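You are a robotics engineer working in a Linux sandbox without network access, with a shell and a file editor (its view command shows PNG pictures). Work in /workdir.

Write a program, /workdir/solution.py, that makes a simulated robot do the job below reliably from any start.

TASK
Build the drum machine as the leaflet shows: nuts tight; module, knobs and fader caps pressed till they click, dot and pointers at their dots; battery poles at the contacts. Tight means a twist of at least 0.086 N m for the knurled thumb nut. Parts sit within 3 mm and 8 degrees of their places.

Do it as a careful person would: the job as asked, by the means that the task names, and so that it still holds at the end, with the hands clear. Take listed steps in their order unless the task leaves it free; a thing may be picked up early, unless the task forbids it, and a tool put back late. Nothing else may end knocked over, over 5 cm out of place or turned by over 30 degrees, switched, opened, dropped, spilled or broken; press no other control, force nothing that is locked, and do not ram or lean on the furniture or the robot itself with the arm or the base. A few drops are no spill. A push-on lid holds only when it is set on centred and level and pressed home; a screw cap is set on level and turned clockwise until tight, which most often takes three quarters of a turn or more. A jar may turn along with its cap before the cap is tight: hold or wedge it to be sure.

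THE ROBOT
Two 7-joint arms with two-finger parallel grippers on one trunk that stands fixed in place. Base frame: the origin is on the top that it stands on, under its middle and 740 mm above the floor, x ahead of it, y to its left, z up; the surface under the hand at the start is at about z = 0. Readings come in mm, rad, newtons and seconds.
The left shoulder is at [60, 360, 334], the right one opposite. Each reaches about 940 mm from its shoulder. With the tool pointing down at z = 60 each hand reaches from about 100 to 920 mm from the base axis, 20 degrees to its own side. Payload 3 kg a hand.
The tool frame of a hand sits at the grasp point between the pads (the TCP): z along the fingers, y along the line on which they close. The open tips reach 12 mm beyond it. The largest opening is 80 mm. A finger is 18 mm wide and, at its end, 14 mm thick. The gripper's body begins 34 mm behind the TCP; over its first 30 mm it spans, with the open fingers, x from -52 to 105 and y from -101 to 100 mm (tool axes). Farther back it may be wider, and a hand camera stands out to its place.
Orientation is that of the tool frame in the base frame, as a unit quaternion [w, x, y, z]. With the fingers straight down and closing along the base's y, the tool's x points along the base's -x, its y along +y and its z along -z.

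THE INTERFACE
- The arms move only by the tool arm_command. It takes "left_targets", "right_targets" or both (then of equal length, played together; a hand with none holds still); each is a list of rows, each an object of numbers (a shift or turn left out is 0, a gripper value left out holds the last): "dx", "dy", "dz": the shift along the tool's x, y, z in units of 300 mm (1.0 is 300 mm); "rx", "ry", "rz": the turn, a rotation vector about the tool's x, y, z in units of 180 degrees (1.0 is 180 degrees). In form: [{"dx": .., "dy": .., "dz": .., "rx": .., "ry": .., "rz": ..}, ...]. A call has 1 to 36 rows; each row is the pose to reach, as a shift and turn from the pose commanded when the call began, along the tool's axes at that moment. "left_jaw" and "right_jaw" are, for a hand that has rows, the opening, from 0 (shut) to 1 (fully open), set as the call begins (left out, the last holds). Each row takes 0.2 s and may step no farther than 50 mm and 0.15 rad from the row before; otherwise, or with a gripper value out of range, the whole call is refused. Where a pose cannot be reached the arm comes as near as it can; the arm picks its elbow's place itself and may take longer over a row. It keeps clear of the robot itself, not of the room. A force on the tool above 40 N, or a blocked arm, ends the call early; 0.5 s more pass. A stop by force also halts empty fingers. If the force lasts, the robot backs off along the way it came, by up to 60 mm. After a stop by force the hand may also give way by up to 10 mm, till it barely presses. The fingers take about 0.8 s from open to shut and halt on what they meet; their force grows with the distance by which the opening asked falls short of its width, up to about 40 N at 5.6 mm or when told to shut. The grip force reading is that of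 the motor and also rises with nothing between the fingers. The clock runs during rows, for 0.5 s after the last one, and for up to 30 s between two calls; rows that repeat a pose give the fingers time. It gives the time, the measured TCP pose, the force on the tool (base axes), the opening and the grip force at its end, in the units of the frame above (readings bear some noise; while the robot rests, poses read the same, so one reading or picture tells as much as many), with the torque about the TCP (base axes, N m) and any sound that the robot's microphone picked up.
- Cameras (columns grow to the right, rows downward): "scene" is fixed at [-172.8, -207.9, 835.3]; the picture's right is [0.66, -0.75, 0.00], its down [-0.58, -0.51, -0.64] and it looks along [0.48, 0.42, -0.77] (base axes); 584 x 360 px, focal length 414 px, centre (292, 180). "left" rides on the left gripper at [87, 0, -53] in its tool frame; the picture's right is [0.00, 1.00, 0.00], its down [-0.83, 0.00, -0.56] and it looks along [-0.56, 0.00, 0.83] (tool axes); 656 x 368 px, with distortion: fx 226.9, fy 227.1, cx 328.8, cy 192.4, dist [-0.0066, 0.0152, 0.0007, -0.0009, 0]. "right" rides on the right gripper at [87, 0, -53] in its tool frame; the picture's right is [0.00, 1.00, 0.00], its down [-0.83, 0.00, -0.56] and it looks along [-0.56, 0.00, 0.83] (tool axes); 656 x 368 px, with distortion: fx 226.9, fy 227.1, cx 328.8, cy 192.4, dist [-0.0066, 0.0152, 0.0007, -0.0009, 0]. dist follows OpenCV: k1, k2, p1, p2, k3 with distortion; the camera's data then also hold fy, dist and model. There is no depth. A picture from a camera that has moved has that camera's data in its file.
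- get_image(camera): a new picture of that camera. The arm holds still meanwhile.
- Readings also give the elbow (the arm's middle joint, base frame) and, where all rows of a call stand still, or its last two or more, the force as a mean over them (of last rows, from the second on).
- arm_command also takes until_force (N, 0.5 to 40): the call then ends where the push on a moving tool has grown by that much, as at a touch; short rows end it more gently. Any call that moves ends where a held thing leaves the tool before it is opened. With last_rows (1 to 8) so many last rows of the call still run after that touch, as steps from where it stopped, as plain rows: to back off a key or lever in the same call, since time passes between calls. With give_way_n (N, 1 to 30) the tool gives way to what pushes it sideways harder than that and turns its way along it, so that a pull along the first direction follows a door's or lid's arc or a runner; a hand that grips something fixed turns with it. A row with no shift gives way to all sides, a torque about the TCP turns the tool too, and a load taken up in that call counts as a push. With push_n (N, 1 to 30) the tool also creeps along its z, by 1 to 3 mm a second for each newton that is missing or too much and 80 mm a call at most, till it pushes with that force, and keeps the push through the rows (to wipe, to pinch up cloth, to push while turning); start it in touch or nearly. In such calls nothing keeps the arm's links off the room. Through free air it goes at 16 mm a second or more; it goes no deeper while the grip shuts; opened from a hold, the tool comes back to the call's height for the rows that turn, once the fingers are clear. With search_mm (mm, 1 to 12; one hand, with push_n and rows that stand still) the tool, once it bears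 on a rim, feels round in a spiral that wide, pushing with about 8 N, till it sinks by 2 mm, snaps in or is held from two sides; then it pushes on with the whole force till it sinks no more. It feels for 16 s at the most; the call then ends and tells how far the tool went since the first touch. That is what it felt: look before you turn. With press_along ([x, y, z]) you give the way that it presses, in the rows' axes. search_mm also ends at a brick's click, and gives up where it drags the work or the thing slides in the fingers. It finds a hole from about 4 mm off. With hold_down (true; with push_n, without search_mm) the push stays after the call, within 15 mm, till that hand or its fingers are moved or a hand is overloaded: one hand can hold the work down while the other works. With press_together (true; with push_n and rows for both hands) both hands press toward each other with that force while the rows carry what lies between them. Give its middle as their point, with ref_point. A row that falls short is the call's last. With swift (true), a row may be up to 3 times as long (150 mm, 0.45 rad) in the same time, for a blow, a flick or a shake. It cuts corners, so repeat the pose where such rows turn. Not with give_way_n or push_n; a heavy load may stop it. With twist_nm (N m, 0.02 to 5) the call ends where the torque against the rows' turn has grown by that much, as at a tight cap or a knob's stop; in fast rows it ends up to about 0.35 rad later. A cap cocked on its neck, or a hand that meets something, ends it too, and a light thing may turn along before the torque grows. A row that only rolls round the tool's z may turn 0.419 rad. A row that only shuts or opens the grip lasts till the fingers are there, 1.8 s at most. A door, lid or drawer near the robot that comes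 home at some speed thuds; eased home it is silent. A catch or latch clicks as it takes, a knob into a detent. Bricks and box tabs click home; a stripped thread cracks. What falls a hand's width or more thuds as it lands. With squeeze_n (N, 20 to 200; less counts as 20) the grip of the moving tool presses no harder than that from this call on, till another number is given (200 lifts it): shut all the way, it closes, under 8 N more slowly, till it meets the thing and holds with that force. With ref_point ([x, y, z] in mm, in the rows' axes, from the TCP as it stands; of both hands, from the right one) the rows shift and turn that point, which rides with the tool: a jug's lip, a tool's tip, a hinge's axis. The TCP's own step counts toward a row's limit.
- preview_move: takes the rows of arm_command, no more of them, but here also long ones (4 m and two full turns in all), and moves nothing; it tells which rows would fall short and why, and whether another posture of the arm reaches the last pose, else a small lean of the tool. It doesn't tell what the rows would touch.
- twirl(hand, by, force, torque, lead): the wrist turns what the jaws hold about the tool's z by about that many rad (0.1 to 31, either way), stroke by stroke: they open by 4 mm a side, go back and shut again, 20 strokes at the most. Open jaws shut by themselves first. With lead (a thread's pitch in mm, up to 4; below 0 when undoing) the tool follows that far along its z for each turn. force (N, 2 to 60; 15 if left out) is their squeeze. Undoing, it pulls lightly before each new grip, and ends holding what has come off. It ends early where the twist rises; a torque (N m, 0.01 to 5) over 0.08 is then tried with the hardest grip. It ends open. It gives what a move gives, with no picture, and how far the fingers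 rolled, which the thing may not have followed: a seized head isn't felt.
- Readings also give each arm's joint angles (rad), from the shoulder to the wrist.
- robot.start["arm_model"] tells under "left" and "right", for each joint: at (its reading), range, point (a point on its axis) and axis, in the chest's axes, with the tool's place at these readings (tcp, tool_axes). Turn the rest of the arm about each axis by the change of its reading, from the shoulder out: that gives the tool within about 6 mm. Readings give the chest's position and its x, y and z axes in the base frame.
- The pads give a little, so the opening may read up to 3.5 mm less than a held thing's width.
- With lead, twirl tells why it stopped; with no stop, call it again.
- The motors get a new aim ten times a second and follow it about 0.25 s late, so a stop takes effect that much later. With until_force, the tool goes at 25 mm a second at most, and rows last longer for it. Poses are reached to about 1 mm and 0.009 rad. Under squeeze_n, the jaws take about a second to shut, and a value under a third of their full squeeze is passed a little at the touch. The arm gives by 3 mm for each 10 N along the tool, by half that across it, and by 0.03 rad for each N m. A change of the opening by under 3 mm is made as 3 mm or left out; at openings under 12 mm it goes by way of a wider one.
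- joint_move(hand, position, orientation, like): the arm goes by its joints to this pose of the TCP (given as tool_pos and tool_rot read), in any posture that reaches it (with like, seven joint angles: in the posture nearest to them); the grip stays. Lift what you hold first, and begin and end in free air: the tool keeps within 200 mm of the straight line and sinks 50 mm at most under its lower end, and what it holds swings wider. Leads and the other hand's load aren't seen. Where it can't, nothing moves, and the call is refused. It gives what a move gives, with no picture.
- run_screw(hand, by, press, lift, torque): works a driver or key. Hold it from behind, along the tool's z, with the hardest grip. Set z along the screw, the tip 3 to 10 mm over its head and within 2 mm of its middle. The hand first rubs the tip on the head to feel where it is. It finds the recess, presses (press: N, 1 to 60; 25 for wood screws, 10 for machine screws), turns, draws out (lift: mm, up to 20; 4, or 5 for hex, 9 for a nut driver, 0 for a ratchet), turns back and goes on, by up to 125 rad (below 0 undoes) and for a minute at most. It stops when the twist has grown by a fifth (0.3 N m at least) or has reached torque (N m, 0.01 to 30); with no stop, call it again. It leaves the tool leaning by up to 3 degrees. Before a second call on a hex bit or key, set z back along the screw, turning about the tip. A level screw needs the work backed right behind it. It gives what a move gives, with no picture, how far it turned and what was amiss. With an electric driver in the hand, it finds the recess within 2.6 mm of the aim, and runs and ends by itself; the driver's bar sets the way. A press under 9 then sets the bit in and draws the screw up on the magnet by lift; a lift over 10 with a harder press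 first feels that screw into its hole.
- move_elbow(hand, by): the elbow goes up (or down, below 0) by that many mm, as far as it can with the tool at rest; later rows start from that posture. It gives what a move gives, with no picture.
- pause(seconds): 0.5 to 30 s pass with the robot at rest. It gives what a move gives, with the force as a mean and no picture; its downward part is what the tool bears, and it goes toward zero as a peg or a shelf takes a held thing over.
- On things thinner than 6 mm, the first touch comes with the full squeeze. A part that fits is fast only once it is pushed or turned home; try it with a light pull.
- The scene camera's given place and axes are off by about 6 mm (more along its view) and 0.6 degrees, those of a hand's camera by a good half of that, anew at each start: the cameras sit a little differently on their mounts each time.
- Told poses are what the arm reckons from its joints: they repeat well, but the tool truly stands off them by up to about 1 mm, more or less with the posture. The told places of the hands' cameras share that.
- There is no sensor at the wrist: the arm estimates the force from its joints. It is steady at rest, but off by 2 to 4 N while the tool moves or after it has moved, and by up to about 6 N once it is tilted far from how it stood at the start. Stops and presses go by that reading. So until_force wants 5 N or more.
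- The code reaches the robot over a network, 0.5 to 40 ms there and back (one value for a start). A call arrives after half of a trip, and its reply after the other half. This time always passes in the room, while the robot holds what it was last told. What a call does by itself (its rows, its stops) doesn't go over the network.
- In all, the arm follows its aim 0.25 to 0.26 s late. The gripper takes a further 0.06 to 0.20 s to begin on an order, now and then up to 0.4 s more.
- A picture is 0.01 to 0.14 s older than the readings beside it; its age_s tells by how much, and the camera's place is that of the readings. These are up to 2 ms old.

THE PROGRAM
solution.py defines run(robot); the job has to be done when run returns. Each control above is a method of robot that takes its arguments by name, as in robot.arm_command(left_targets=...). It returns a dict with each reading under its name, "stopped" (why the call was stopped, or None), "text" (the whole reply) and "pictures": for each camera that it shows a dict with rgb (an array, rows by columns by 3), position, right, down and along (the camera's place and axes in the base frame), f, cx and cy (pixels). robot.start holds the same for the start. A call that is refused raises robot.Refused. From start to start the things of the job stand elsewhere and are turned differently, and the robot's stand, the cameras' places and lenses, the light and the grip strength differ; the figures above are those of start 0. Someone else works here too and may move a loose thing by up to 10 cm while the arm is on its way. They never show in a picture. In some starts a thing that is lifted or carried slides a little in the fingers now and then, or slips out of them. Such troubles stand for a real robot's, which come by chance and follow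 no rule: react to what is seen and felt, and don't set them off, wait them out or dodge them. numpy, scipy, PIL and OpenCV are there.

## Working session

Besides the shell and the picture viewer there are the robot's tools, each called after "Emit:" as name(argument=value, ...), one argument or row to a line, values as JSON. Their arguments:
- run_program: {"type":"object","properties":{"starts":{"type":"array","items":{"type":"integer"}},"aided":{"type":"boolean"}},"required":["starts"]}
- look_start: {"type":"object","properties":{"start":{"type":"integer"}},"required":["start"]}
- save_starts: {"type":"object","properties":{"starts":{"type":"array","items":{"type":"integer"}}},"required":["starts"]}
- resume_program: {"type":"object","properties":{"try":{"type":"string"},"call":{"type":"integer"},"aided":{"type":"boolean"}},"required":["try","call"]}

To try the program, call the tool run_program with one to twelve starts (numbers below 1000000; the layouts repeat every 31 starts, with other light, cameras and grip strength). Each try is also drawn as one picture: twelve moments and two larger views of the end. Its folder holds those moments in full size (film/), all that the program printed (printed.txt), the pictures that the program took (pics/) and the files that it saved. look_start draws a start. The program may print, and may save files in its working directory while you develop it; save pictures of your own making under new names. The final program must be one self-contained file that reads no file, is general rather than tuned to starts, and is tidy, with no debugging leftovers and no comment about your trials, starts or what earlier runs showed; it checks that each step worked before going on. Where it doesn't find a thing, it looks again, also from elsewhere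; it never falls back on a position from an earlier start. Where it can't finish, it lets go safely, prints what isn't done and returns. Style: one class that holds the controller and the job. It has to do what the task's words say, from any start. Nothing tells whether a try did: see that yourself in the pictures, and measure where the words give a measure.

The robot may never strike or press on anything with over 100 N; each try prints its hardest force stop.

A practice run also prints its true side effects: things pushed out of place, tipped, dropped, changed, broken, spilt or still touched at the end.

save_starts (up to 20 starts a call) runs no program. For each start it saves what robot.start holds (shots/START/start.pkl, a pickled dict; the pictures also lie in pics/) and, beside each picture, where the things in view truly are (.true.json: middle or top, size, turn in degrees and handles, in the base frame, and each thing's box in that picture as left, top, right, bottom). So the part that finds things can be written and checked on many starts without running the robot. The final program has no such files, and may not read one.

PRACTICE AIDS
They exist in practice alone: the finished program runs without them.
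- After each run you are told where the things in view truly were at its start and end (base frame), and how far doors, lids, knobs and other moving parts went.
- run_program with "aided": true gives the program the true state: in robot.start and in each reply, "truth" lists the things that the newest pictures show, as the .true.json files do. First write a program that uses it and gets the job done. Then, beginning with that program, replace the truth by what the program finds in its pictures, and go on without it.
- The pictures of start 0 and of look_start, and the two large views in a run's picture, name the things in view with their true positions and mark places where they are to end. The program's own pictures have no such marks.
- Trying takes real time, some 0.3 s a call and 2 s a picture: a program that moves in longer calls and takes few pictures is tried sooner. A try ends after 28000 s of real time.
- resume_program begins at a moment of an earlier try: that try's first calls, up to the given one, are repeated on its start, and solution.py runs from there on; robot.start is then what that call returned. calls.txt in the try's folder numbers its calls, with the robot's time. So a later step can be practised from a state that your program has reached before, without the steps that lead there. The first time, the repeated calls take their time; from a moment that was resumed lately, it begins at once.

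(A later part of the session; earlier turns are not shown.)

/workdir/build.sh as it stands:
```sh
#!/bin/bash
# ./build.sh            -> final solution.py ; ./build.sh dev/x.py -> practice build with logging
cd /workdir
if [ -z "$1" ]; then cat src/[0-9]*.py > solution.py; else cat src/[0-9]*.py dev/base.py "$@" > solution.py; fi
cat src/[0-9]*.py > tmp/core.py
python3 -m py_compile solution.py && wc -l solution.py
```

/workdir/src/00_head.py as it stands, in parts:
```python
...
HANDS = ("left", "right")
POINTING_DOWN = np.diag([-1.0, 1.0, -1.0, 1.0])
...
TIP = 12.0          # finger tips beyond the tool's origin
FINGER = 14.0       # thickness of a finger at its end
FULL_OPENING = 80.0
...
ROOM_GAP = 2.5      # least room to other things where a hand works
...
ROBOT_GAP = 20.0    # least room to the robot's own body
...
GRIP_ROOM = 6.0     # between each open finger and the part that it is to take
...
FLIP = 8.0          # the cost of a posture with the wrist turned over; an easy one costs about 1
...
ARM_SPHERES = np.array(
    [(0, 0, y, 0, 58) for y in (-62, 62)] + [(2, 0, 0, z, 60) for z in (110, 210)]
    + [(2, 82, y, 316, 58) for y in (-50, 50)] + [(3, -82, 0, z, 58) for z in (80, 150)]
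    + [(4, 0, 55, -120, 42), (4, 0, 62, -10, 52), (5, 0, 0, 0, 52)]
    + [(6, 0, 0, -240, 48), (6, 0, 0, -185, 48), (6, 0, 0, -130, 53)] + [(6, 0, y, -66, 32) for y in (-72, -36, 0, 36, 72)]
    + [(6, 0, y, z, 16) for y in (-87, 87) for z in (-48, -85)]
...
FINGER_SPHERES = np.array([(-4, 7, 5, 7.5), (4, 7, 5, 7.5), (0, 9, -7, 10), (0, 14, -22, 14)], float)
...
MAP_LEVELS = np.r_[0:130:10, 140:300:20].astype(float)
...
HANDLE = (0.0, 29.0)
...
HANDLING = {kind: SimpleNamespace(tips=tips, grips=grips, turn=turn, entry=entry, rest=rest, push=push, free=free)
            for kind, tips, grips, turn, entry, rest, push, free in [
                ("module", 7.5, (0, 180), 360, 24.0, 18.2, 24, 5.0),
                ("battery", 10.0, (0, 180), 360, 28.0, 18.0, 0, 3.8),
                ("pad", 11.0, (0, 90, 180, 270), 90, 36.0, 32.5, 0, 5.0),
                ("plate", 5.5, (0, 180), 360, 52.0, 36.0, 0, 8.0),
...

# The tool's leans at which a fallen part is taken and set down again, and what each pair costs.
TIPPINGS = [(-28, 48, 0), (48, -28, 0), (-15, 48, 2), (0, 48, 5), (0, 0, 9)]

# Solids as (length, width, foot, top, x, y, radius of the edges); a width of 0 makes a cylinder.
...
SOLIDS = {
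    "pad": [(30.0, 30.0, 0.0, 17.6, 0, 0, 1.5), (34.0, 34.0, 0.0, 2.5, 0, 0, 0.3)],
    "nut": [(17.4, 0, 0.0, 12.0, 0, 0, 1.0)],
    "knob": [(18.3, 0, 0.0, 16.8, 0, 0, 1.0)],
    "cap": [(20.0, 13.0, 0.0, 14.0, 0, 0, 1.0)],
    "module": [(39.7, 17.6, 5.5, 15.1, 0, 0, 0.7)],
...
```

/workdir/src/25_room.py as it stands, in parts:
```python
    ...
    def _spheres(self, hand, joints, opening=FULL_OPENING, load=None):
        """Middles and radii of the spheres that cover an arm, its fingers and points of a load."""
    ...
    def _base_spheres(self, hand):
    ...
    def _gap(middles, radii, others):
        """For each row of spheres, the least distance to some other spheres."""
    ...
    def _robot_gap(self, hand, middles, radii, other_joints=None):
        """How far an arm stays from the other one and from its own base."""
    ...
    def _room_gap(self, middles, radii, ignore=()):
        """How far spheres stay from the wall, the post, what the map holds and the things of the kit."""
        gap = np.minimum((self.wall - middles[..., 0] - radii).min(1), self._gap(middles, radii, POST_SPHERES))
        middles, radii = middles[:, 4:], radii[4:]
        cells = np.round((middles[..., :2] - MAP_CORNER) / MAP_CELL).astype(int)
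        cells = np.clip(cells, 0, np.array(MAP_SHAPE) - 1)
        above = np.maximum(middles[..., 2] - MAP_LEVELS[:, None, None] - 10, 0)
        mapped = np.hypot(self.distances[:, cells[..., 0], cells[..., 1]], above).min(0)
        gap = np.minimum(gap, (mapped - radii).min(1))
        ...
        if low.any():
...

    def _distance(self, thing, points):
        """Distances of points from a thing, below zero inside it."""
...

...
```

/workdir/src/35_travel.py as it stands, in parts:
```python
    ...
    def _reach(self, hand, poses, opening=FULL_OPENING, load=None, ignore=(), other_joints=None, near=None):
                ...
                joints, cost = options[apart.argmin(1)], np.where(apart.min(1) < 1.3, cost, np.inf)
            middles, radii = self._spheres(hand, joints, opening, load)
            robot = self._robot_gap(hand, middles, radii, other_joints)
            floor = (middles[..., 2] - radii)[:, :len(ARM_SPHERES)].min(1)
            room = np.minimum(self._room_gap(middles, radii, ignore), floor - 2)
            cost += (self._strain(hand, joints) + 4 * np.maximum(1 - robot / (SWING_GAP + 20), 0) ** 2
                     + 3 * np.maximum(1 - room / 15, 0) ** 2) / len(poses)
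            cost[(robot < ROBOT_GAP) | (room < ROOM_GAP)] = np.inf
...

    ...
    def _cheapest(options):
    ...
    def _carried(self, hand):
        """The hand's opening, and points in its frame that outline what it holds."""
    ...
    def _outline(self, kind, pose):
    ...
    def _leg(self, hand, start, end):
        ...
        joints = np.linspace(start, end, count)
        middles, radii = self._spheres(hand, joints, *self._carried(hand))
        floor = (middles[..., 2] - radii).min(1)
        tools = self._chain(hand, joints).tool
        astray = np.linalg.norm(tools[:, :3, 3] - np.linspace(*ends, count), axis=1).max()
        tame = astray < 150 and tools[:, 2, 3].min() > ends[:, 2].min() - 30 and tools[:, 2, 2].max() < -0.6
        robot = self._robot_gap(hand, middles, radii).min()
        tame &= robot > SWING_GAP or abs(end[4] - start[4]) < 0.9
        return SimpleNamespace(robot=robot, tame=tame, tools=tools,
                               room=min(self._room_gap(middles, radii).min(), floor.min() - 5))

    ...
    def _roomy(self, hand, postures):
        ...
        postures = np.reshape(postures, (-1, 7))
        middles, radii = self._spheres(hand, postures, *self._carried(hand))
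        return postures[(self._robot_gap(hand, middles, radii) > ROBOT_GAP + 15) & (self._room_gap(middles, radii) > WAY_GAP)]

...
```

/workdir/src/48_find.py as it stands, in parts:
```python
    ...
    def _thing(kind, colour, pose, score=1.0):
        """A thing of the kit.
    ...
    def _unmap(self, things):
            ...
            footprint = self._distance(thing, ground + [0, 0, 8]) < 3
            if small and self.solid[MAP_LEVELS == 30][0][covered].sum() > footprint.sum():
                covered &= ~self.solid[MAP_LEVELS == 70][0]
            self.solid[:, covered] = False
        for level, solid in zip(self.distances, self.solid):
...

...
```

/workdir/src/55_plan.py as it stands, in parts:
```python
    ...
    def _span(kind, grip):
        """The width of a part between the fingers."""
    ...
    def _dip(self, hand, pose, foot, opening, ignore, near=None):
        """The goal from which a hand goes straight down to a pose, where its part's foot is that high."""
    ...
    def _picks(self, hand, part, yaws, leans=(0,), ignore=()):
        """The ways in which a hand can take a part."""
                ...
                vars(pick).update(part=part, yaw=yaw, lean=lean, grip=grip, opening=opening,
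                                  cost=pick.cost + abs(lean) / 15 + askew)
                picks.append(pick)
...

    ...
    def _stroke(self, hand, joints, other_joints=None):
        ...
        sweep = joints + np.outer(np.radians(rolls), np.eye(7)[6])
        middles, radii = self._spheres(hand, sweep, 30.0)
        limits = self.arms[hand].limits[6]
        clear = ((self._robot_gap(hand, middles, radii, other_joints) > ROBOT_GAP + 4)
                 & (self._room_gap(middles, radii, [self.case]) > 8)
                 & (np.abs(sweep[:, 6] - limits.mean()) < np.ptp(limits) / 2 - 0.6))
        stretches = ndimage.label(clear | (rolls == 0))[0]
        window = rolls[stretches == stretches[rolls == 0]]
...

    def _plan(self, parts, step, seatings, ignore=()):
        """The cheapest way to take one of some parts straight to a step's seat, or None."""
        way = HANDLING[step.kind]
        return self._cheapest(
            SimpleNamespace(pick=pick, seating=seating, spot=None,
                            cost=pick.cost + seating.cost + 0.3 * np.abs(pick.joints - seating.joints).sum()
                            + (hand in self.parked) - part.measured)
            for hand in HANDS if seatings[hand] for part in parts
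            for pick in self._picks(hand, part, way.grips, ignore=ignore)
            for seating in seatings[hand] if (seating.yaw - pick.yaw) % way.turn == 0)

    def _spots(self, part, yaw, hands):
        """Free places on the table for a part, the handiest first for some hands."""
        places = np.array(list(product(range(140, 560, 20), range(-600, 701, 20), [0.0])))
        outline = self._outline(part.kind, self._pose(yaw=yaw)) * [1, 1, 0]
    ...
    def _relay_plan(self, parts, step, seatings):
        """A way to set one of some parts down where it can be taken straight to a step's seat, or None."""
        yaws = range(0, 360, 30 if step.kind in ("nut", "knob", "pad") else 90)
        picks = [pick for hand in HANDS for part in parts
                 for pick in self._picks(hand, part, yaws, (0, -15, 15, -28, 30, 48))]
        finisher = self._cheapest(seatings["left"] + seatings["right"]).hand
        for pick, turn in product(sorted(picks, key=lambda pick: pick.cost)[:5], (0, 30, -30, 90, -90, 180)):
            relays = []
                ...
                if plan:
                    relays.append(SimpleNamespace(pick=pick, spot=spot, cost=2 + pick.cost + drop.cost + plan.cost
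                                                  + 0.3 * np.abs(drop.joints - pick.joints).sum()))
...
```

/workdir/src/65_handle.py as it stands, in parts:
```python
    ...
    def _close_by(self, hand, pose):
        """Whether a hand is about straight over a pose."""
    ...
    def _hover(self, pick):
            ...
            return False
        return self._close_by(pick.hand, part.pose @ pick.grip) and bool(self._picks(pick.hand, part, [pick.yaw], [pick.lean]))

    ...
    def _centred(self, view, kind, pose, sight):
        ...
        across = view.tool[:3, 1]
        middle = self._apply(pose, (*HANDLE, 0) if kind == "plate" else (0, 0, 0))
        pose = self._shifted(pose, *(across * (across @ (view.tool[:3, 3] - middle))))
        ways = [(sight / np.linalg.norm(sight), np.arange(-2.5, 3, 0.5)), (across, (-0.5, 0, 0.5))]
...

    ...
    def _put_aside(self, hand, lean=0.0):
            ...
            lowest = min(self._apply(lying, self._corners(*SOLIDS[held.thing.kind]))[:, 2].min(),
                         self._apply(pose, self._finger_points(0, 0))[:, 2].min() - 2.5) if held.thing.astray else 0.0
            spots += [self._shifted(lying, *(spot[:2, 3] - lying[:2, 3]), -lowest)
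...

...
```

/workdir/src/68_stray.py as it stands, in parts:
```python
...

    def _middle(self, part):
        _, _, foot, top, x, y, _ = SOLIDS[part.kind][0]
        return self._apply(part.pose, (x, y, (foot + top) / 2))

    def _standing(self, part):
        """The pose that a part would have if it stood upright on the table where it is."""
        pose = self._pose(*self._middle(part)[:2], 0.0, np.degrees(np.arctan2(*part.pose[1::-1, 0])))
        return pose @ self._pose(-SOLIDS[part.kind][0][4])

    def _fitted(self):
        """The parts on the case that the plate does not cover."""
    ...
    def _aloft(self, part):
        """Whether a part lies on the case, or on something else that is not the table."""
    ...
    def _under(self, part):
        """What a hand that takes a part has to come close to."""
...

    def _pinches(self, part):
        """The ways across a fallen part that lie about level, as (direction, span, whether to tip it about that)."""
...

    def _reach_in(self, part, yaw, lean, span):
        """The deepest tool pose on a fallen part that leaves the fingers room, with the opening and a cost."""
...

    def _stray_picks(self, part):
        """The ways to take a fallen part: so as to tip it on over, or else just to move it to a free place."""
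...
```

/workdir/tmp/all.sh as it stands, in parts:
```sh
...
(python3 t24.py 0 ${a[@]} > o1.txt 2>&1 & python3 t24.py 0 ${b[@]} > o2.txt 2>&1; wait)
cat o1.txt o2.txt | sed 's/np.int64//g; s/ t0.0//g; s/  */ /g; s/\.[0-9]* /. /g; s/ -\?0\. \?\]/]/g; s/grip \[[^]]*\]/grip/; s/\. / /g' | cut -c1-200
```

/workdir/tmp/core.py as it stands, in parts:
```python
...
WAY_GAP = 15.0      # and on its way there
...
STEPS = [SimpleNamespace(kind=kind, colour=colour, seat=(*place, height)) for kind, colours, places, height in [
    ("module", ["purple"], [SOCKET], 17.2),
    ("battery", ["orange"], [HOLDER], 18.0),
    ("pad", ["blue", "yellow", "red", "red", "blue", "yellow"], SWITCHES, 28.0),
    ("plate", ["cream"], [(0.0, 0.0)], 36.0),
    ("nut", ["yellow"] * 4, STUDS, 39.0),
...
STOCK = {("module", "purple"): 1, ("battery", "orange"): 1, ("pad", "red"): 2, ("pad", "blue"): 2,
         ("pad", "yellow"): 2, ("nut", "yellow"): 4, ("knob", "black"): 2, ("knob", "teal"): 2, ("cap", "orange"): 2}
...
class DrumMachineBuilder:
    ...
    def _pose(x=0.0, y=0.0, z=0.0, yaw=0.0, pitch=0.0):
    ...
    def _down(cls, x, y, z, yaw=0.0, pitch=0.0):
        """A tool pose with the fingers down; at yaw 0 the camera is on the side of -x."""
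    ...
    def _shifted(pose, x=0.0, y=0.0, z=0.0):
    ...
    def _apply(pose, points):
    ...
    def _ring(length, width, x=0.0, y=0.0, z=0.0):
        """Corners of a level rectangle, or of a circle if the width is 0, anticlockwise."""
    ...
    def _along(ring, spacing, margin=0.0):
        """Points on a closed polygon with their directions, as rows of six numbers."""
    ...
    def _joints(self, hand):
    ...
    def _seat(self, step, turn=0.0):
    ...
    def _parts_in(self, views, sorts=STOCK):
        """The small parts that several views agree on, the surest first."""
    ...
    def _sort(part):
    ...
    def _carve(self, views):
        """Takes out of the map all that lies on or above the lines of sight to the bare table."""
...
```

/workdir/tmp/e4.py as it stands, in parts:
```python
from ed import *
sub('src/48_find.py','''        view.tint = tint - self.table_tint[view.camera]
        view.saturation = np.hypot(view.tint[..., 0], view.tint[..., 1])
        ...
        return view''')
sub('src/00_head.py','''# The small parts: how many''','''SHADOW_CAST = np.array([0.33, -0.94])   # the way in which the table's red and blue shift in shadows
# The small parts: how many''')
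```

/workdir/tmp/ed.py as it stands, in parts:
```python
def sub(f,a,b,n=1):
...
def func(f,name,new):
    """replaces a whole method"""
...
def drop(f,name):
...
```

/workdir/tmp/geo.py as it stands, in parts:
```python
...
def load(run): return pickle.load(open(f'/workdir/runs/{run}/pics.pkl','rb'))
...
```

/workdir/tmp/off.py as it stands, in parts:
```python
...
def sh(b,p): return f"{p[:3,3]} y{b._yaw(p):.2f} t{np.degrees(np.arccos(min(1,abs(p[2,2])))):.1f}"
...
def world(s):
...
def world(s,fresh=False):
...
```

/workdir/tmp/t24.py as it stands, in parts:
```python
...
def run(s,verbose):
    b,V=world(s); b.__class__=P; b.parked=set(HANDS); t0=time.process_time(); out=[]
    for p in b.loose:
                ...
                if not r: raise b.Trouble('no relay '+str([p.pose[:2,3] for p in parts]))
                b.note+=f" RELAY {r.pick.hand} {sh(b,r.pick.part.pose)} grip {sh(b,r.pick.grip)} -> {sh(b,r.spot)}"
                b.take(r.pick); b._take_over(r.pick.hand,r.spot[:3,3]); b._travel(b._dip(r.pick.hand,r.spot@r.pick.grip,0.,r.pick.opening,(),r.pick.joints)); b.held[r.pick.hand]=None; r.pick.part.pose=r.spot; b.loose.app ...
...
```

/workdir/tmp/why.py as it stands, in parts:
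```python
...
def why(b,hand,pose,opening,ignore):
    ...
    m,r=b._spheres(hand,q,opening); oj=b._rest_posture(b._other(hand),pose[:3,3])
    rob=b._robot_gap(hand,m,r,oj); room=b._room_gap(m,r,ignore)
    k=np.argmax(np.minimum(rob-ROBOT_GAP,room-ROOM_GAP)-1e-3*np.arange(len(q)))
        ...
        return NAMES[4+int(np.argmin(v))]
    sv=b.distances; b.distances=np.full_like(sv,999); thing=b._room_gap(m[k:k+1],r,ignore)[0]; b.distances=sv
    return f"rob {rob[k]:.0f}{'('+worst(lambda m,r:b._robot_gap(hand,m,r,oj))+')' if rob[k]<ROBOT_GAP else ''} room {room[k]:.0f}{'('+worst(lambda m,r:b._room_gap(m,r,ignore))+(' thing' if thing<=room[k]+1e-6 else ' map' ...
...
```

```bash
cd /workdir && cp -r src tmp/src_ctx11 && cd tmp && python3 - <<'E'
from ed import *
# ---- plans
func('src/55_plan.py','_grip','''
    def _grip(self, kind, yaw):
        """An upright tool pose on a part, in the part's frame."""
        return self._down(*(HANDLE if kind == "plate" else (0.0, 0.0)), HANDLING[kind].tips + TIP, yaw)
''')
func('src/55_plan.py','_picks','''
    def _pick(self, hand, part, grip, opening, ignore=()):
        """The goal from which a hand can take a part in some grip, or None."""
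        foot = min(part.pose[2, 3], self._outline(part.kind, part.pose)[:, 2].min())
        pick = self._dip(hand, part.pose @ grip, foot, opening, [*self._under(part), *ignore], self._joints(hand))
        if pick:
            vars(pick).update(part=part, grip=grip, opening=opening)
        return pick

    def _pinches(self, part):
        """All the ways, squarely or not, in which the fingers get a hold on a part and the hand has room."""
        main = 2 if not SOLIDS[part.kind][0][1] else np.abs(part.pose[2, :3]).argmin()
        square = np.degrees(np.arctan2(*part.pose[1::-1, main]))
        stances = list(product(square + np.arange(0, 360, 15), LEANS, (0, -12, 12)))
        bites = np.array(list(product((0, -6, 6, -12, 12, -18, 18), [0], (3, 0, -2.5, -5))))
        turns = np.repeat(Rotation.from_euler("ZYX", stances, degrees=True).as_matrix() @ POINTING_DOWN[:3, :3], len(bites), 0)
        places = self._middle(part) + np.einsum("nij,nj->ni", turns, np.tile(bites - [0, 0, TIP], (len(stances), 1)))
        skin = np.vstack([self._along(self._ring(length, width, x, y, z), 2.5)[:, :3]
                          for length, width, foot, top, x, y, _ in SOLIDS[part.kind][part.kind == "plate":]
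                          for z in np.linspace(foot, top, 2 + int((top - foot) / 3))])
        x, y, z = np.moveaxis((self._apply(part.pose, skin) - places[:, None]).astype(np.float32) @ turns.astype(np.float32), 2, 0)
        between, gripped = (np.abs(x) < 10) & (z < TIP + 1), (np.abs(x) < 7.5) & (z < TIP - 2)
        halves = np.array([(side * y * between).max(1) for side in (-1, 1)])
        touching = np.min([(gripped & (side * y > half[:, None] - 1)).sum(1) for side, half in zip((-1, 1), halves)], 0)
        costs = (8 / np.sqrt(touching + 0.1) + np.tile(np.abs(bites[:, 0]) / 10, len(stances)) + np.abs(np.diff(halves, axis=0)[0]) / 2
                 + np.repeat(np.abs(stances)[:, 1:] @ [1 / 20, 1 / 6], len(bites)))
        good = np.flatnonzero((touching >= 2) & (halves.min(0) > 4.5) & (halves.max(0) < FULL_OPENING / 2 - GRIP_ROOM))
        pinches = {}
        for room in (GRIP_ROOM, 3.5):
            gaps = self._pinch_gaps(part, turns[good], places[good], halves.max(0)[good], room)
            for index, gap in zip(good[gaps > 0], gaps[gaps > 0]):
                pose = np.eye(4)
                pose[:3, :3], pose[:3, 3] = turns[index], places[index]
                pinch = SimpleNamespace(grip=np.linalg.inv(part.pose) @ pose, opening=2 * (halves[:, index].max() + room),
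                                        lean=stances[index // len(bites)][1],
                                        cost=costs[index] + (GRIP_ROOM - room) / 2 + 3 * max(1 - gap / 10, 0))
                pinches[index // len(bites)] = self._cheapest([pinch, pinches.get(index // len(bites))])
        return list(pinches.values())

    def _pinch_gaps(self, part, turns, places, halves, room):
        """For tool poses on a part of some half widths, by how much the hand has more room than it needs."""
        def placed(points, halves=np.zeros(1)):
            spread = points[:, :3] + halves[:, None, None] * np.sign(points[:, 1:2]) * [0, 1, 0]
            return places[:, None] + spread @ np.swapaxes(turns, 1, 2)

        body = ARM_SPHERES[ARM_SPHERES[:, 0] == 6, 1:]
        fingers = np.vstack([FINGER_SPHERES, FINGER_SPHERES * [1, -1, 1, 1]])
        middles = np.concatenate([placed(body), placed(fingers, halves + room)], 1)
        radii = np.r_[body[:, 3], fingers[:, 3]]
        bases = np.vstack([self._base_spheres(hand) for hand in HANDS])
        gaps = np.minimum.reduce([self._room_gap(middles, radii, self._under(part)) - ROOM_GAP,
                                  self._gap(middles, radii, bases) - ROBOT_GAP,
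                                  (middles[..., 2] - radii)[:, :len(body)].min(1) - 2 - ROOM_GAP])
        tips = placed(self._finger_points(room), halves)
        free = (gaps > 0) & (tips[..., 2].min(1) > 1.5)
        things = [self._thing("works", None, self.case.pose), *self._fitted()] if self._aloft(part) else []
        for thing in things + [part] * (part.kind == "plate"):
            free[free] = self._distance(thing, np.concatenate([tips[free], middles[free]], 1)).min(1, initial=np.inf) > 1.2
        return gaps * free

    @staticmethod
    def _finger_points(room):
        """Points, in the frame of a shut tool, that fill the fingers and the room that they take to open a little."""
        return np.array([(x, side * y, z) for z, half, thick in ((TIP, 9, FINGER), (-5, 9, 15), (-22, 11, 27))
                         for x in np.linspace(-half, half, 4) for side in (-1, 1) for y in np.linspace(0.1, room + thick, 6)])

    def _reachable(self, part, pinches, count):
        """Picks for the cheapest of some pinches that an arm can reach, till there are so many."""
        picks = []
        for pinch in sorted(pinches, key=lambda pinch: pinch.cost):
            for pick in filter(None, (self._pick(hand, part, pinch.grip, pinch.opening) for hand in HANDS)):
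                pick.pinch, pick.cost = pinch, pick.cost + pinch.cost
                picks.append(pick)
            if sum(pick.cost < FLIP + pinch.cost for pick in picks) >= count:
                break
        return sorted(picks, key=lambda pick: pick.cost)[:count]
''')
func('src/55_plan.py','_plan','''
    def _plan(self, parts, step, seatings, ignore=()):
        """The cheapest way to take one of some parts straight to a step's seat, or None."""
        way = HANDLING[step.kind]
        plans = []
        for hand, part, yaw in product(HANDS, parts, way.grips):
            fitting = [seating for seating in seatings[hand] if (seating.yaw - yaw) % way.turn == 0]
            grip = self._grip(step.kind, yaw)
            pick = fitting and self._pick(hand, part, grip, self._span(step.kind, grip) + 2 * GRIP_ROOM, ignore)
            plans += [SimpleNamespace(pick=pick, seating=seating, spot=None,
                                      cost=pick.cost + seating.cost + 0.3 * np.abs(pick.joints - seating.joints).sum()
                                      + (hand in self.parked) - part.measured) for seating in fitting if pick]
        return self._cheapest(plans)
''')
sub('src/55_plan.py','''        yaws = range(0, 360, 30 if step.kind in ("nut", "knob", "pad") else 90)
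        picks = [pick for hand in HANDS for part in parts
                 for pick in self._picks(hand, part, yaws, (0, -15, 15, -28, 30, 48))]
''','''        picks = [pick for part in parts for pick in self._reachable(part, self._pinches(part), 6)]
''')
sub('src/55_plan.py','key=lambda pick: pick.cost)[:5]','key=lambda pick: pick.cost)[:6]')
sub('src/55_plan.py','cost=2 + pick.cost','cost=pick.cost')
sub('src/00_head.py','''# The tool's leans at which a fallen part is taken and set down again, and what each pair costs.
TIPPINGS = [(-28, 48, 0), (48, -28, 0), (-15, 48, 2), (0, 48, 5), (0, 0, 9)]
''','''LEANS = (-28, -15, 0, 15, 30, 48)       # of the tool, to take a part that is hard to get at or to tip one over
''')
sub('src/65_handle.py','''        return self._close_by(pick.hand, part.pose @ pick.grip) and bool(self._picks(pick.hand, part, [pick.yaw], [pick.lean]))''',
'''        return self._close_by(pick.hand, part.pose @ pick.grip) and bool(self._pick(pick.hand, part, pick.grip, pick.opening))''')
# room gap: the shoulder's spheres are left out by the caller
sub('src/25_room.py','''        middles, radii = middles[:, 4:], radii[4:]
''','''        middles, radii = middles[:, -MOVING_SPHERES:], radii[-MOVING_SPHERES:]
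''') if 0 else None
sub('src/48_find.py','''            if small and self.solid[MAP_LEVELS == 30][0][covered].sum() > footprint.sum():
                covered &= ~self.solid[MAP_LEVELS == 70][0]
''','''            patches = ndimage.label(self.solid[0])[0]
            own = np.isin(patches, patches[footprint]) & self.solid[0]
            if small and (self._distance(thing, ground[own]) < 25).all():
                covered &= ~self.solid[0]
                covered |= own
            elif small and self.solid[MAP_LEVELS == 30][0][covered].sum() > footprint.sum():
                covered &= ~self.solid[MAP_LEVELS == 70][0]
''')
sub('src/35_travel.py','''                     + 3 * np.maximum(1 - room / 15, 0) ** 2) / len(poses)''','''                     + 3 * np.maximum(1 - room / 15, 0) ** 2 + 0.3 * np.maximum(ROBOT_GAP + 14 - robot, 0)) / len(poses)''')
for n in ('_finger_points','_pinches','_reach_in','_stray_picks'): drop('src/68_stray.py',n)
E
grep -n "middles\[:, 4:\]" ../src/*.py; grep -n "_room_gap(" ../src/*.py
```

```text
../src/25_room.py:39:        middles, radii = middles[:, 4:], radii[4:]
../src/25_room.py:36:    def _room_gap(self, middles, radii, ignore=()):
../src/35_travel.py:28:            room = np.minimum(self._room_gap(middles, radii, ignore), floor - 2)
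../src/35_travel.py:65:                               room=min(self._room_gap(middles, radii).min(), floor.min() - 5))
../src/35_travel.py:102:        return postures[(self._robot_gap(hand, middles, radii) > ROBOT_GAP + 15) & (self._room_gap(middles, radii) > WAY_GAP)]
../src/55_plan.py:78:        gaps = np.minimum.reduce([self._room_gap(middles, radii, self._under(part)) - ROOM_GAP,
../src/55_plan.py:135:                 & (self._room_gap(middles, radii, [self.case]) > 8)
../src/55_plan.py:161:        room = np.minimum(self._room_gap(points, radii, [part]), self._gap(points, radii, bases))
```

```bash
cd /workdir/tmp && python3 - <<'E'
from ed import *
sub('src/25_room.py','''        middles, radii = middles[:, 4:], radii[4:]
''','')
sub('src/25_room.py','''    def _distance(self''','''    def _gaps(self, hand, joints, opening, load=None, ignore=(), other_joints=None):
        """For rows of joint angles, how far an arm stays from the robot and the room, and each sphere from the table."""
        middles, radii = self._spheres(hand, joints, opening, load)
        return (self._robot_gap(hand, middles, radii, other_joints), self._room_gap(middles[:, 4:], radii[4:], ignore),
                middles[..., 2] - radii)

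    def _distance(self''')
sub('src/35_travel.py','''            middles, radii = self._spheres(hand, joints, opening, load)
            robot = self._robot_gap(hand, middles, radii, other_joints)
            floor = (middles[..., 2] - radii)[:, :len(ARM_SPHERES)].min(1)
            room = np.minimum(self._room_gap(middles, radii, ignore), floor - 2)
''','''            robot, room, heights = self._gaps(hand, joints, opening, load, ignore, other_joints)
            room = np.minimum(room, heights[:, :len(ARM_SPHERES)].min(1) - 2)
''')
sub('src/35_travel.py','''        middles, radii = self._spheres(hand, joints, *self._carried(hand))
        floor = (middles[..., 2] - radii).min(1)
''','''        robot, room, heights = (gaps.min() for gaps in self._gaps(hand, joints, *self._carried(hand)))
''')
sub('src/35_travel.py','''        robot = self._robot_gap(hand, middles, radii).min()
''','')
sub('src/35_travel.py','''        return SimpleNamespace(robot=robot, tame=tame, tools=tools,
                               room=min(self._room_gap(middles, radii).min(), floor.min() - 5))''','''        return SimpleNamespace(robot=robot, room=min(room, heights - 5), tame=tame, tools=tools)''')
sub('src/35_travel.py','''        middles, radii = self._spheres(hand, postures, *self._carried(hand))
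        return postures[(self._robot_gap(hand, middles, radii) > ROBOT_GAP + 15) & (self._room_gap(middles, radii) > WAY_GAP)]''',
'''        robot, room, _ = self._gaps(hand, postures, *self._carried(hand))
        return postures[(robot > ROBOT_GAP + 15) & (room > WAY_GAP)]''')
sub('src/55_plan.py','''        middles, radii = self._spheres(hand, sweep, 30.0)
        limits = self.arms[hand].limits[6]
        clear = ((self._robot_gap(hand, middles, radii, other_joints) > ROBOT_GAP + 4)
                 & (self._room_gap(middles, radii, [self.case]) > 8)
                 & (np.abs(sweep[:, 6] - limits.mean()) < np.ptp(limits) / 2 - 0.6))
''','''        robot, room, _ = self._gaps(hand, sweep, 30.0, ignore=[self.case], other_joints=other_joints)
        limits = self.arms[hand].limits[6]
        clear = (robot > ROBOT_GAP + 4) & (room > 8) & (np.abs(sweep[:, 6] - limits.mean()) < np.ptp(limits) / 2 - 0.6)
''')
func('src/68_stray.py','_middle','''
    def _middle(self, part):
        """The middle of a part, or of the plate's handle."""
        _, _, foot, top, x, y, _ = SOLIDS[part.kind][part.kind == "plate"]
        return self._apply(part.pose, (x, y, (foot + top) / 2))
''')
sub('src/68_stray.py','return pose @ self._pose(-SOLIDS[part.kind][0][4])','''return pose @ self._pose(*np.negative(SOLIDS[part.kind][part.kind == "plate"][4:6]))''')
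sub('src/65_handle.py','''        middle = self._apply(pose, (*HANDLE, 0) if kind == "plate" else (0, 0, 0))
''','''        middle = self._apply(pose, (*HANDLE, 0) if kind == "plate" else (0, 0, 0))
''')
sub('tmp/why.py','room=b._room_gap(m,r,ignore)','room=b._room_gap(m[:,4:],r[4:],ignore)')
sub('tmp/t24.py',"grip {sh(b,r.pick.grip)} ->","grip {sh(b,r.pick.grip)} w{r.pick.opening:.0f} c{r.pick.pinch.cost:.1f}/{r.pick.cost:.1f} ->")
sub('tmp/t24.py',"b,V=world(s);","b,V=resurvey(s);")
E
cat >> off.py <<'E'
def resurvey(s,fresh=False):
    """a layout's survey worked out anew from its pictures (cached)"""
    b,V=world(s); f=f'/workdir/tmp/re{s}.pkl'
    if fresh or not os.path.exists(f):
        W=[v for v in V if v.tag=='survey' and v.centre[2]>400][:12]
        b.loose=[b._thing('plate','cream',p.pose) for p in b.loose if p.kind=='plate']
        for p in b._parts_in(W):
            if sum(b._sort(p)==b._sort(o) for o in b.loose)<STOCK[b._sort(p)]: b.loose.append(p)
        b.solid[:]=True; b._carve(W); pickle.dump((b.loose,np.packbits(b.solid),b.distances.astype(np.float16)),open(f,'wb'))
    b.loose,so,d=pickle.load(open(f,'rb')); b.solid=np.unpackbits(so)[:b.solid.size].reshape(b.solid.shape)>0; b.distances=d.astype(np.float32)
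    return b,V
E
sed -i 's/b,V=world(s)/b,V=resurvey(s)/' why.py
sed -i 's/ s\/grip \\\[\[^\]\]\*\\\]\/grip\/;//; s/cut -c1-200/cut -c1-230/' all.sh; cd .. && ./build.sh && cd tmp && time ./all.sh 16 26 6 28 25 27 7 24 18 5
```

```text
1975 solution.py
 16 battery orange RELAY left [479 78.] y60 grip [ 2 6 17.55] y-90 w58 c4.0/4 -> [460 120.] y60 [l1] [l1] [l1] [l1] left cost 1 pick [460 120.] q5 0.0->0.0
 16 pad blue RELAY left [ 198 -328.] y48 grip [ 8 0 18.84] y-180 t15 w42 c3.1/4 -> [ 320 -280.] y48 [r1] [l1r tilt14] [l1r tilt14] [l1 tilt14] [r1] [l1] left cost 1 pick [ 320 -280.] q5 -0.0->0.0
 16 nut yellow TROUBLE no relay [array([ 183.53, -398.57])]
 16 knob teal RELAY left [ 411 -381.] y-0 grip [-0 3 19.99] y-75 t15 w30 c3.2/3 -> [ 460 -300.] y-0 [r1] [l1 tilt15] [l1 tilt15] [l1 tilt14] [r1] [l1] left cost 1 pick [ 460 -300.] q5 0.0->-0.0
16 llrrrlllrlll!llllll case [313 -26.] y-81 cpu 13
 6 battery orange RELAY left [563 399.] y138 grip [ 2 -0 17.55] y-90 w58 c1.6/2 -> [460 20.] y138 [r2] [l2] [l2] [l2] [r2] [l1] [r1] right cost 2 pick [460 20.] q5 -0.0->0.0
 6 pad red RELAY left [ 324 -261.] y54 grip [-0 0 17.8] y-120 w52 c2.8/3 -> [ 460 -200.] y54 [r1] [l1] [l1] [l1] [r1] [l1] left cost 1 pick [ 460 -200.] q5 -0.0->0.0
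 6 pad blue RELAY right [ 176 -300.] y18 grip [ 6 6 16.83] y45 t48 w53 c7.3/9 -> [ 400 -260.] y18 [l2] [r2] [r1 tilt48] [r1 tilt47] [l1] [r1] right cost 1 pick [ 400 -260.] q5 -0.0->-0.0
 6 plate cream RELAY left [359 446.] y147 grip [-3 25 24 ] y-176 t19 w29 c9.0/9 -> [400 320.] y147 [l1 tilt19] [l1 tilt19] [l2] [r2] [l1] [r1] right cost 2 pick [385 295.] q5 -0.0->0.0
6 rrrrllrlrrrrlrrrrrr case [230 91.] y4 cpu 24
 25 battery orange RELAY left [140 27.] y108 grip [ 2 0 17.55] y90 w58 c1.6/1 -> [ 260 -120.] y108 [r1] [l1] [r1] [l1] [l1] [l1] left cost 0 pick [ 260 -120.] q5 -0.0->0.0
 25 pad blue RELAY left [ 72 -216.] y36 grip [ 1 1 17.49] y-135 t15 w53 c3.6/5 -> [ 300 -180.] y36 [r1] [l1r tilt15] [r1] [l1r tilt15] [l1 tilt14] [l1] left cost 1 pick [ 300 -180.] q5 0.0->0.0
 25 nut yellow RELAY left [ 335 -285.] y-0 grip [-0 3 17.59] y-75 t15 w29 c3.4/3 -> [ 380 -160.] y-0 [r2] [l2] [r1] [l1 tilt15] [l1 tilt15] [l1] left cost 1 pick [ 380 -160.] q5 -0.0->0 stroke ((0), (260))
 25 knob teal RELAY left [ 380 -252.] y-0 grip [ 0 0 17.4] y-105 w30 c2.0/2 -> [ 380 -200.] y-0 [r1] [l1] [l1] [l1] [r1] [l1] left cost 1 pick [ 380 -200.] q5 -0.0->0.0
 25 cap orange RELAY left [494 -45.] y126 grip [ 0 0 16.] y-135 w34 c4.6/5 -> [ 420 -140.] y126 [l1] [r1] [l1] [l1] [l1] left cost 1 pick [ 420 -140.] q5 -0.0->-0.0
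25 llllllllrrrrlllllll case [360 83.] y-179 cpu 17
 7 module purple RELAY right [481 316.] y48 grip [-8 -0 20.34] y-180 t15 w30 c3.6/4 -> [400 -80.] y48 [l1] [r2] [r1 tilt15] [r1 tilt15] [l1] [r1] right cost 1 pick [400 -80.] q5 -0.0->-0.0
 7 pad red RELAY left [ 243 -169.] y36 grip [ 0 0 17.8] y-90 w42 c1.6/2 -> [260 -80.] y36 [r2] [l2] [l1] [l2] [r2] [l1] [r1] right cost 2 pick [260 -80.] q5 -0.0->-0.0
 7 plate cream [l1] [l3] left cost 3 pick [371 416.] q5 0.0->0.8
 7 cap orange RELAY right [483 123.] y132 grip [ 0 0 19.] y-105 w34 c4.0/4 -> [460 20.] y132 [r1] [r1] [r1] [l1] [r1] right cost 0 pick [460 20.] q5 0.0->0.0
7 rrrrrrrlllllrrrrrrr case [319 166.] y-90 cpu 20
 18 module purple RELAY right [442 129.] y120 grip [-0 0 22.3] y-105 w54 c3.8/4 -> [420 320.] y120 [l1] [r2] [l1] [r1] [r1] [l1] [r1] right cost 2 pick [420 320.] q5 -0.0->-0.3
 18 pad red [r2] [l2] [l3] left cost 6 pick [ 60 -122.] q5 0.0->1.3
 18 plate cream RELAY left [268 400.] y92 grip [-0 30 25.34] y-75 t48 w70 c9.1/9 -> [340 320.] y92 [l2 tilt48] [l1 tilt48] [l2] [r3] [l1] [r1] right cost 3 pick [311 319.] q5 -0.2->-0.0
 18 nut yellow RELAY left [ 83 -65.] y-0 grip [ 3 -0 17.59] y165 t15 w29 c3.6/4 -> [ 240 -140.] y-0 [r1] [l1 tilt15] [r1] [l1 tilt15] [l1 tilt14] [l2 tilt31] left cost 12 pick [ 240 -140.] q5 0.0->2 stroke ((105), (150))
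 18 cap orange RELAY right [ 515 -172.] y174 grip [ 0 2 15.69] y-90 t15 w32 c2.7/3 -> [ 540 -200.] y174 [r2 tilt15] [r1 tilt14] [r1 tilt14] [l1] [r2] right cost 0 pick [ 540 -200.] q5 0.0->0.0
18 rlrrrlllrllllllllrr case [270 84.] y-90 cpu 19
 26 module purple RELAY left [577 362.] y30 grip [ 0 0 19.3] y-90 w52 c2.1/2 -> [480 340.] y30 [l2] [l1] [l1] [l1] left cost 0 pick [480 340.] q5 0.0->-0.0
 26 pad red [r2] [l2] [l3] left cost 6 pick [ 108 -159.] q5 -0.0->1.3
 26 pad blue RELAY right [ 169 -300.] y78 grip [12 0 20.18] y0 t48 w42 c6.7/10 -> [ 380 -200.] y78 [l4] [r2] [r2 tilt52] [r1 tilt47] [l1] [r1] right cost 1 pick [ 380 -200.] q5 -0.0->0.0
 26 cap orange RELAY right [ 497 -111.] y54 grip [ 0 0 16.] y-30 w32 c3.2/3 -> [ 460 -120.] y54 [r1] [r1] [r1] [r1] right cost 0 pick [ 460 -120.] q5 0.0->-0.0
26 llrrrlrlrrrrrrrrrrr case [307 100.] y-84 cpu 16
 28 module purple RELAY right [467 117.] y114 grip [-0 0 19.3] y-90 w52 c2.1/2 -> [400 280.] y114 [l1] [r2] [l1] [r1] [r1] [l1] [r1] right cost 1 pick [400 280.] q5 0.0->-0.0
 28 pad blue RELAY left [ 52 -248.] y66 grip [18 0 18.18] y-180 t28 w42 c6.3/8 -> [ 400 -100.] y66 [r2] [l3] [r1] [l2r tilt28] [l1 tilt27] [r1] [l1] left cost 0 pick [ 400 -100.] q5 0.0->0.0
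 28 plate cream RELAY left [315 408.] y-58 grip [ 3 32 24 ] y3 t19 w29 c9.0/9 -> [320 360.] y-58 [l1 tilt19] [l1 tilt19] [l2] [r2] [l1] [r1r] right cost 2 pick [345 375.] q5 0.0->0.0
 28 knob teal RELAY left [ 408 -278.] y-0 grip [-0 2 17.09] y-75 t15 w30 c2.8/3 -> [ 340 -180.] y-0 [r2] [l2] [r1] [l1 tilt15] [l1 tilt14] [l1] left cost 1 pick [ 340 -180.] q5 -0.0->0.0
28 rrrrrrllrrrrlrrrlrr case [263 125.] y-6 cpu 20
 27 module purple RELAY right [457 220.] y126 grip [ 0 0 19.3] y90 w52 c2.1/2 -> [460 260.] y126 [l1] [r2] [r1] [r1] [l1] [r1] right cost 2 pick [460 260.] q5 0.1->0.0
 27 pad yellow RELAY left [ 69 -72.] y66 grip [ 0 -8 18.84] y90 t15 w42 c3.1/3 -> [ 200 -120.] y66 [l1 tilt15] [r1] [l1 tilt15] [l1 tilt14] [l1] left cost 0 pick [ 200 -120.] q5 -0.0->-0.0
 27 plate cream RELAY right [254 404.] y-74 grip [ 3 32 24 ] y-176 t19 w29 c9.0/9 -> [380 340.] y-74 [l2] [r2] [l1] [r1r tilt19] [r1 tilt19] [l1] [r1] right cost 1 pick [408 348.] q5 -0.0->-0.0
 27 nut yellow RELAY left [ 331 -276.] y-0 grip [-0 3 17.59] y-75 t15 w29 c3.4/3 -> [ 380 -220.] y-0 [r1] [l1 tilt14] [l1 tilt15] [l2] [r2] [l1] [r1] right cost 3 pick [ 380 -220.] q5 0.0->0 stroke ((35), (220))
 27 knob teal RELAY right [357 -67.] y-0 grip [ 0 0 17.4] y75 w30 c2.0/2 -> [ 440 -120.] y-0 [r1] [r1] [r1] [l1] [r1] right cost 0 pick [ 440 -120.] q5 -0.0->0.0
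27 rrrrrlllrrrlrrrrrrr case [319 86.] y-90 cpu 19
 24 module purple RELAY left [454 330.] y72 grip [ 0 -2 18.99] y-90 t15 w52 c2.7/3 -> [360 40.] y102 [l2] [l1 tilt15] [l2] [r2] [l1] [r1] right cost 2 pick [360 40.] q5 -0.0->-0.0
 24 battery orange [r3] [l1] [l3] left cost 13 pick [491 613.] q5 0.0->-2.5
 24 pad red RELAY left [109 -57.] y60 grip [-1 -1 17.49] y45 t15 w53 c3.6/4 -> [280 100.] y60 [r2r] [l2] [l1 tilt15] [l1 tilt15] [l3r] left cost 12 pick [280 100.] q5 -0.0->-2.5
 24 pad blue TROUBLE no seating
 24 pad yellow [l4r] [r2] [l1] [r3r] right cost 20 pick [225 43.] q5 -0.0->-1.7
 24 plate cream [r4r] [l2] [l3r] left cost 6 pick [234 639.] q5 0.0->1.3
 24 nut yellow [l2] [r2] [l1] [r1r] right cost 12 pick [256 -84.] q5 0.0->0 stroke ((20), (50))
 24 nut yellow RELAY left [432 -90.] y-0 grip [ 0 3 17.59] y-90 t15 w29 c4.9/5 -> [420 -60.] y-0 [l1 tilt15] [l1 tilt15] [l1 tilt14] [l3r] left cost 13 pick [420 -60.] q5 0.0->2 stroke ((145), (110))
 24 cap orange [r2] [l2] [l3r] left cost 7 pick [398 83.] q5 0.0->1.3
24 rlrrrl!rllrllllrrlr case [295 320.] y-110 cpu 30
 5 battery orange RELAY left [478 201.] y54 grip [ 2 -0 17.55] y-90 w58 c1.6/1 -> [460 260.] y54 [l1] [l1] [l1] [l1] left cost 1 pick [460 260.] q5 0.0->-0.0
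 5 nut yellow RELAY right [ 535 -362.] y-0 grip [ 0 3 17.59] y75 t15 w29 c3.4/4 -> [ 540 -320.] y-0 [l2] [r2] [r1 tilt15] [r2] [r2] right cost 2 pick [ 540 -320.] q5 0.0->0 stroke ((0), (250))
 5 knob teal RELAY right [ 484 -331.] y-0 grip [ 2 1 17.09] y-150 t15 w30 c2.8/3 -> [ 420 -240.] y-0 [r2] [r1 tilt14] [r1 tilt14] [r1] right cost 1 pick [ 420 -240.] q5 -0.0->0.0
5 llllllllrrrlrrrrrrr case [310 31.] y-90 cpu 13
real	1m57.671s
user	3m39.113s
sys	0m6.920s
```

```bash
cd /workdir/tmp && python3 - <<'E'
from ed import *
sub('src/55_plan.py','np.linspace(0.1, room + thick, 6)','np.linspace(1.5, room + thick, 6)')
sub('tmp/why.py',"thing=b._room_gap(m[k:k+1],r,ignore)[0]","thing=b._room_gap(m[k:k+1,4:],r[4:],ignore)[0]")
E
cd .. && ./build.sh && cd tmp && cat > t65.py <<'E'
from why import *
b,V=resurvey(24)
for step in STEPS[2:8]:
    print(step.colour,step.seat,b._seat(step)[:2,3])
    for h in HANDS:
        print('  ',h[0],' | '.join(f"{yaw}: {why(b,h,b._seat(step)@b._grip('pad',yaw),35,[b.case])} / {why(b,h,b._shifted(b._seat(step)@b._grip('pad',yaw),z=34),35,[b.case])}" for yaw in (0,90,180,270)))
E
python3 t65.py; python3 why.py 16,183,-399 24,109,-57
```

```text
1975 solution.py
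blue (-43.0, -18.0, 28.0) [294.02 366.73]
   l 0: rob 58 room 92 / rob 57 room 124 | 90: rob 52 room 107 / rob 52 room 124 | 180: rob 58 room 92 / rob 57 room 124 | 270: rob 101 room 99 / rob 102 room 124
   r 0: rob 58 room 92 / rob 57 room 124 | 90: rob 52 room 107 / rob 52 room 124 | 180: rob 58 room 92 / rob 57 room 124 | 270: rob 88 room 99 / rob 73 room 124
yellow (0.0, -18.0, 28.0) [278.74 326.54]
   l 0: rob 40 room 102 / rob 39 room 145 | 90: rob 32 room 120 / rob 31 room 150 | 180: rob 40 room 102 / rob 39 room 145 | 270: rob 88 room 108 / rob 87 room 150
   r 0: rob 40 room 102 / rob 39 room 124 | 90: rob 32 room 120 / rob 31 room 126 | 180: rob 40 room 102 / rob 39 room 124 | 270: rob 88 room 108 / rob 87 room 150
red (43.0, -18.0, 28.0) [263.46 286.34]
   l 0: rob 32 room 124 / rob 32 room 138 | 90: rob 24 room 99 / rob 23 room 130 | 180: rob 32 room 106 / rob 32 room 138 | 270: rob 82 room 99 / rob 82 room 130
   r 0: rob 32 room 124 / rob 32 room 132 | 90: rob 24 room 99 / rob 23 room 130 | 180: rob 32 room 106 / rob 32 room 132 | 270: rob 82 room 99 / rob 82 room 130
red (-43.0, -64.0, 28.0) [251.02 383.08]
   l 0: rob 21 room 90 / rob 20 room 109 | 90: rob 18(cam) room 79 / rob 17(cam) room 100 | 180: rob 21 room 90 / rob 20 room 109 | 270: rob 59 room 79 / rob 52 room 100
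   r 0: rob 21 room 90 / rob 20 room 109 | 90: rob 18(cam) room 79 / rob 17(cam) room 100 | 180: rob 21 room 90 / rob 20 room 109 | 270: rob 48 room 79 / rob 28 room 100
blue (0.0, -64.0, 28.0) [235.74 342.88]
   l 0: rob -3(body) room 107 / rob -4(body) room 143 | 90: rob -9(cam) room 98 / rob -10(cam) room 131 | 180: rob -3(body) room 129 / rob -4(body) room 143 | 270: rob 44 room 98 / rob 22 room 131
   r 0: rob -3(body) room 99 / rob -4(body) room 104 | 90: rob -9(cam) room 98 / rob -10(cam) room 107 | 180: rob -3(body) room 99 / rob -4(body) room 104 | 270: rob 44 room 98 / rob 43 room 131
yellow (43.0, -64.0, 28.0) [220.46 302.69]
   l 0: rob -14(end) room 126 / rob -14(body) room 159 | 90: rob -22(cam) room 112 / rob -23(cam) room 156 | 180: rob -14(end) room 117 / rob -14(body) room 159 | 270: rob 36 room 112 / rob 11(box) room 156
   r 0: rob -14(end) room 111 / rob -14(body) room 118 | 90: rob -22(cam) room 108 / rob -23(cam) room 115 | 180: rob -14(end) room 111 / rob -14(body) room 117 | 270: rob 36 room 112 / rob 36 room 156
16 nut yellow [ 183.53 -398.57    0.  ] y-0.00 t0.0
    l 0: rob -49(cam) room 11 / rob -50(cam) room 38 | 90: rob -46(body) room -3(body map) / rob -47(body) room 31 | 180: rob -4(l7) room 8 / rob -3(box) room 38 | 270: rob -46(body) room -3(body map) / rob -47(body) room 31
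    r 0: rob -49(cam) room 11 / rob -50(cam) room 38 | 90: rob -46(body) room -3(body map) / rob -47(body) room 31 | 180: rob -4(l7) room 8 / rob -7(box) room 38 | 270: rob -46(body) room -3(body map) / rob -47(body) room 31
24 pad red [109.38 -57.54  -0.  ] y60.00 t0.0
    l 0: rob 121 room -37(body thing) / rob 122 room 9 | 90: rob 128 room -1(box thing) / rob 129 room 42 | 180: rob 173 room -37(body thing) / rob 175 room 9 | 270: rob 128 room -28(cam thing) / rob 129 room 4
    r 0: rob 92 room -37(body thing) / rob 71 room 9 | 90: rob 92 room -1(box thing) / rob 74 room 42 | 180: rob 92 room -37(body thing) / rob 71 room 9 | 270: rob 93 room -28(cam thing) / rob 70 room 4
```

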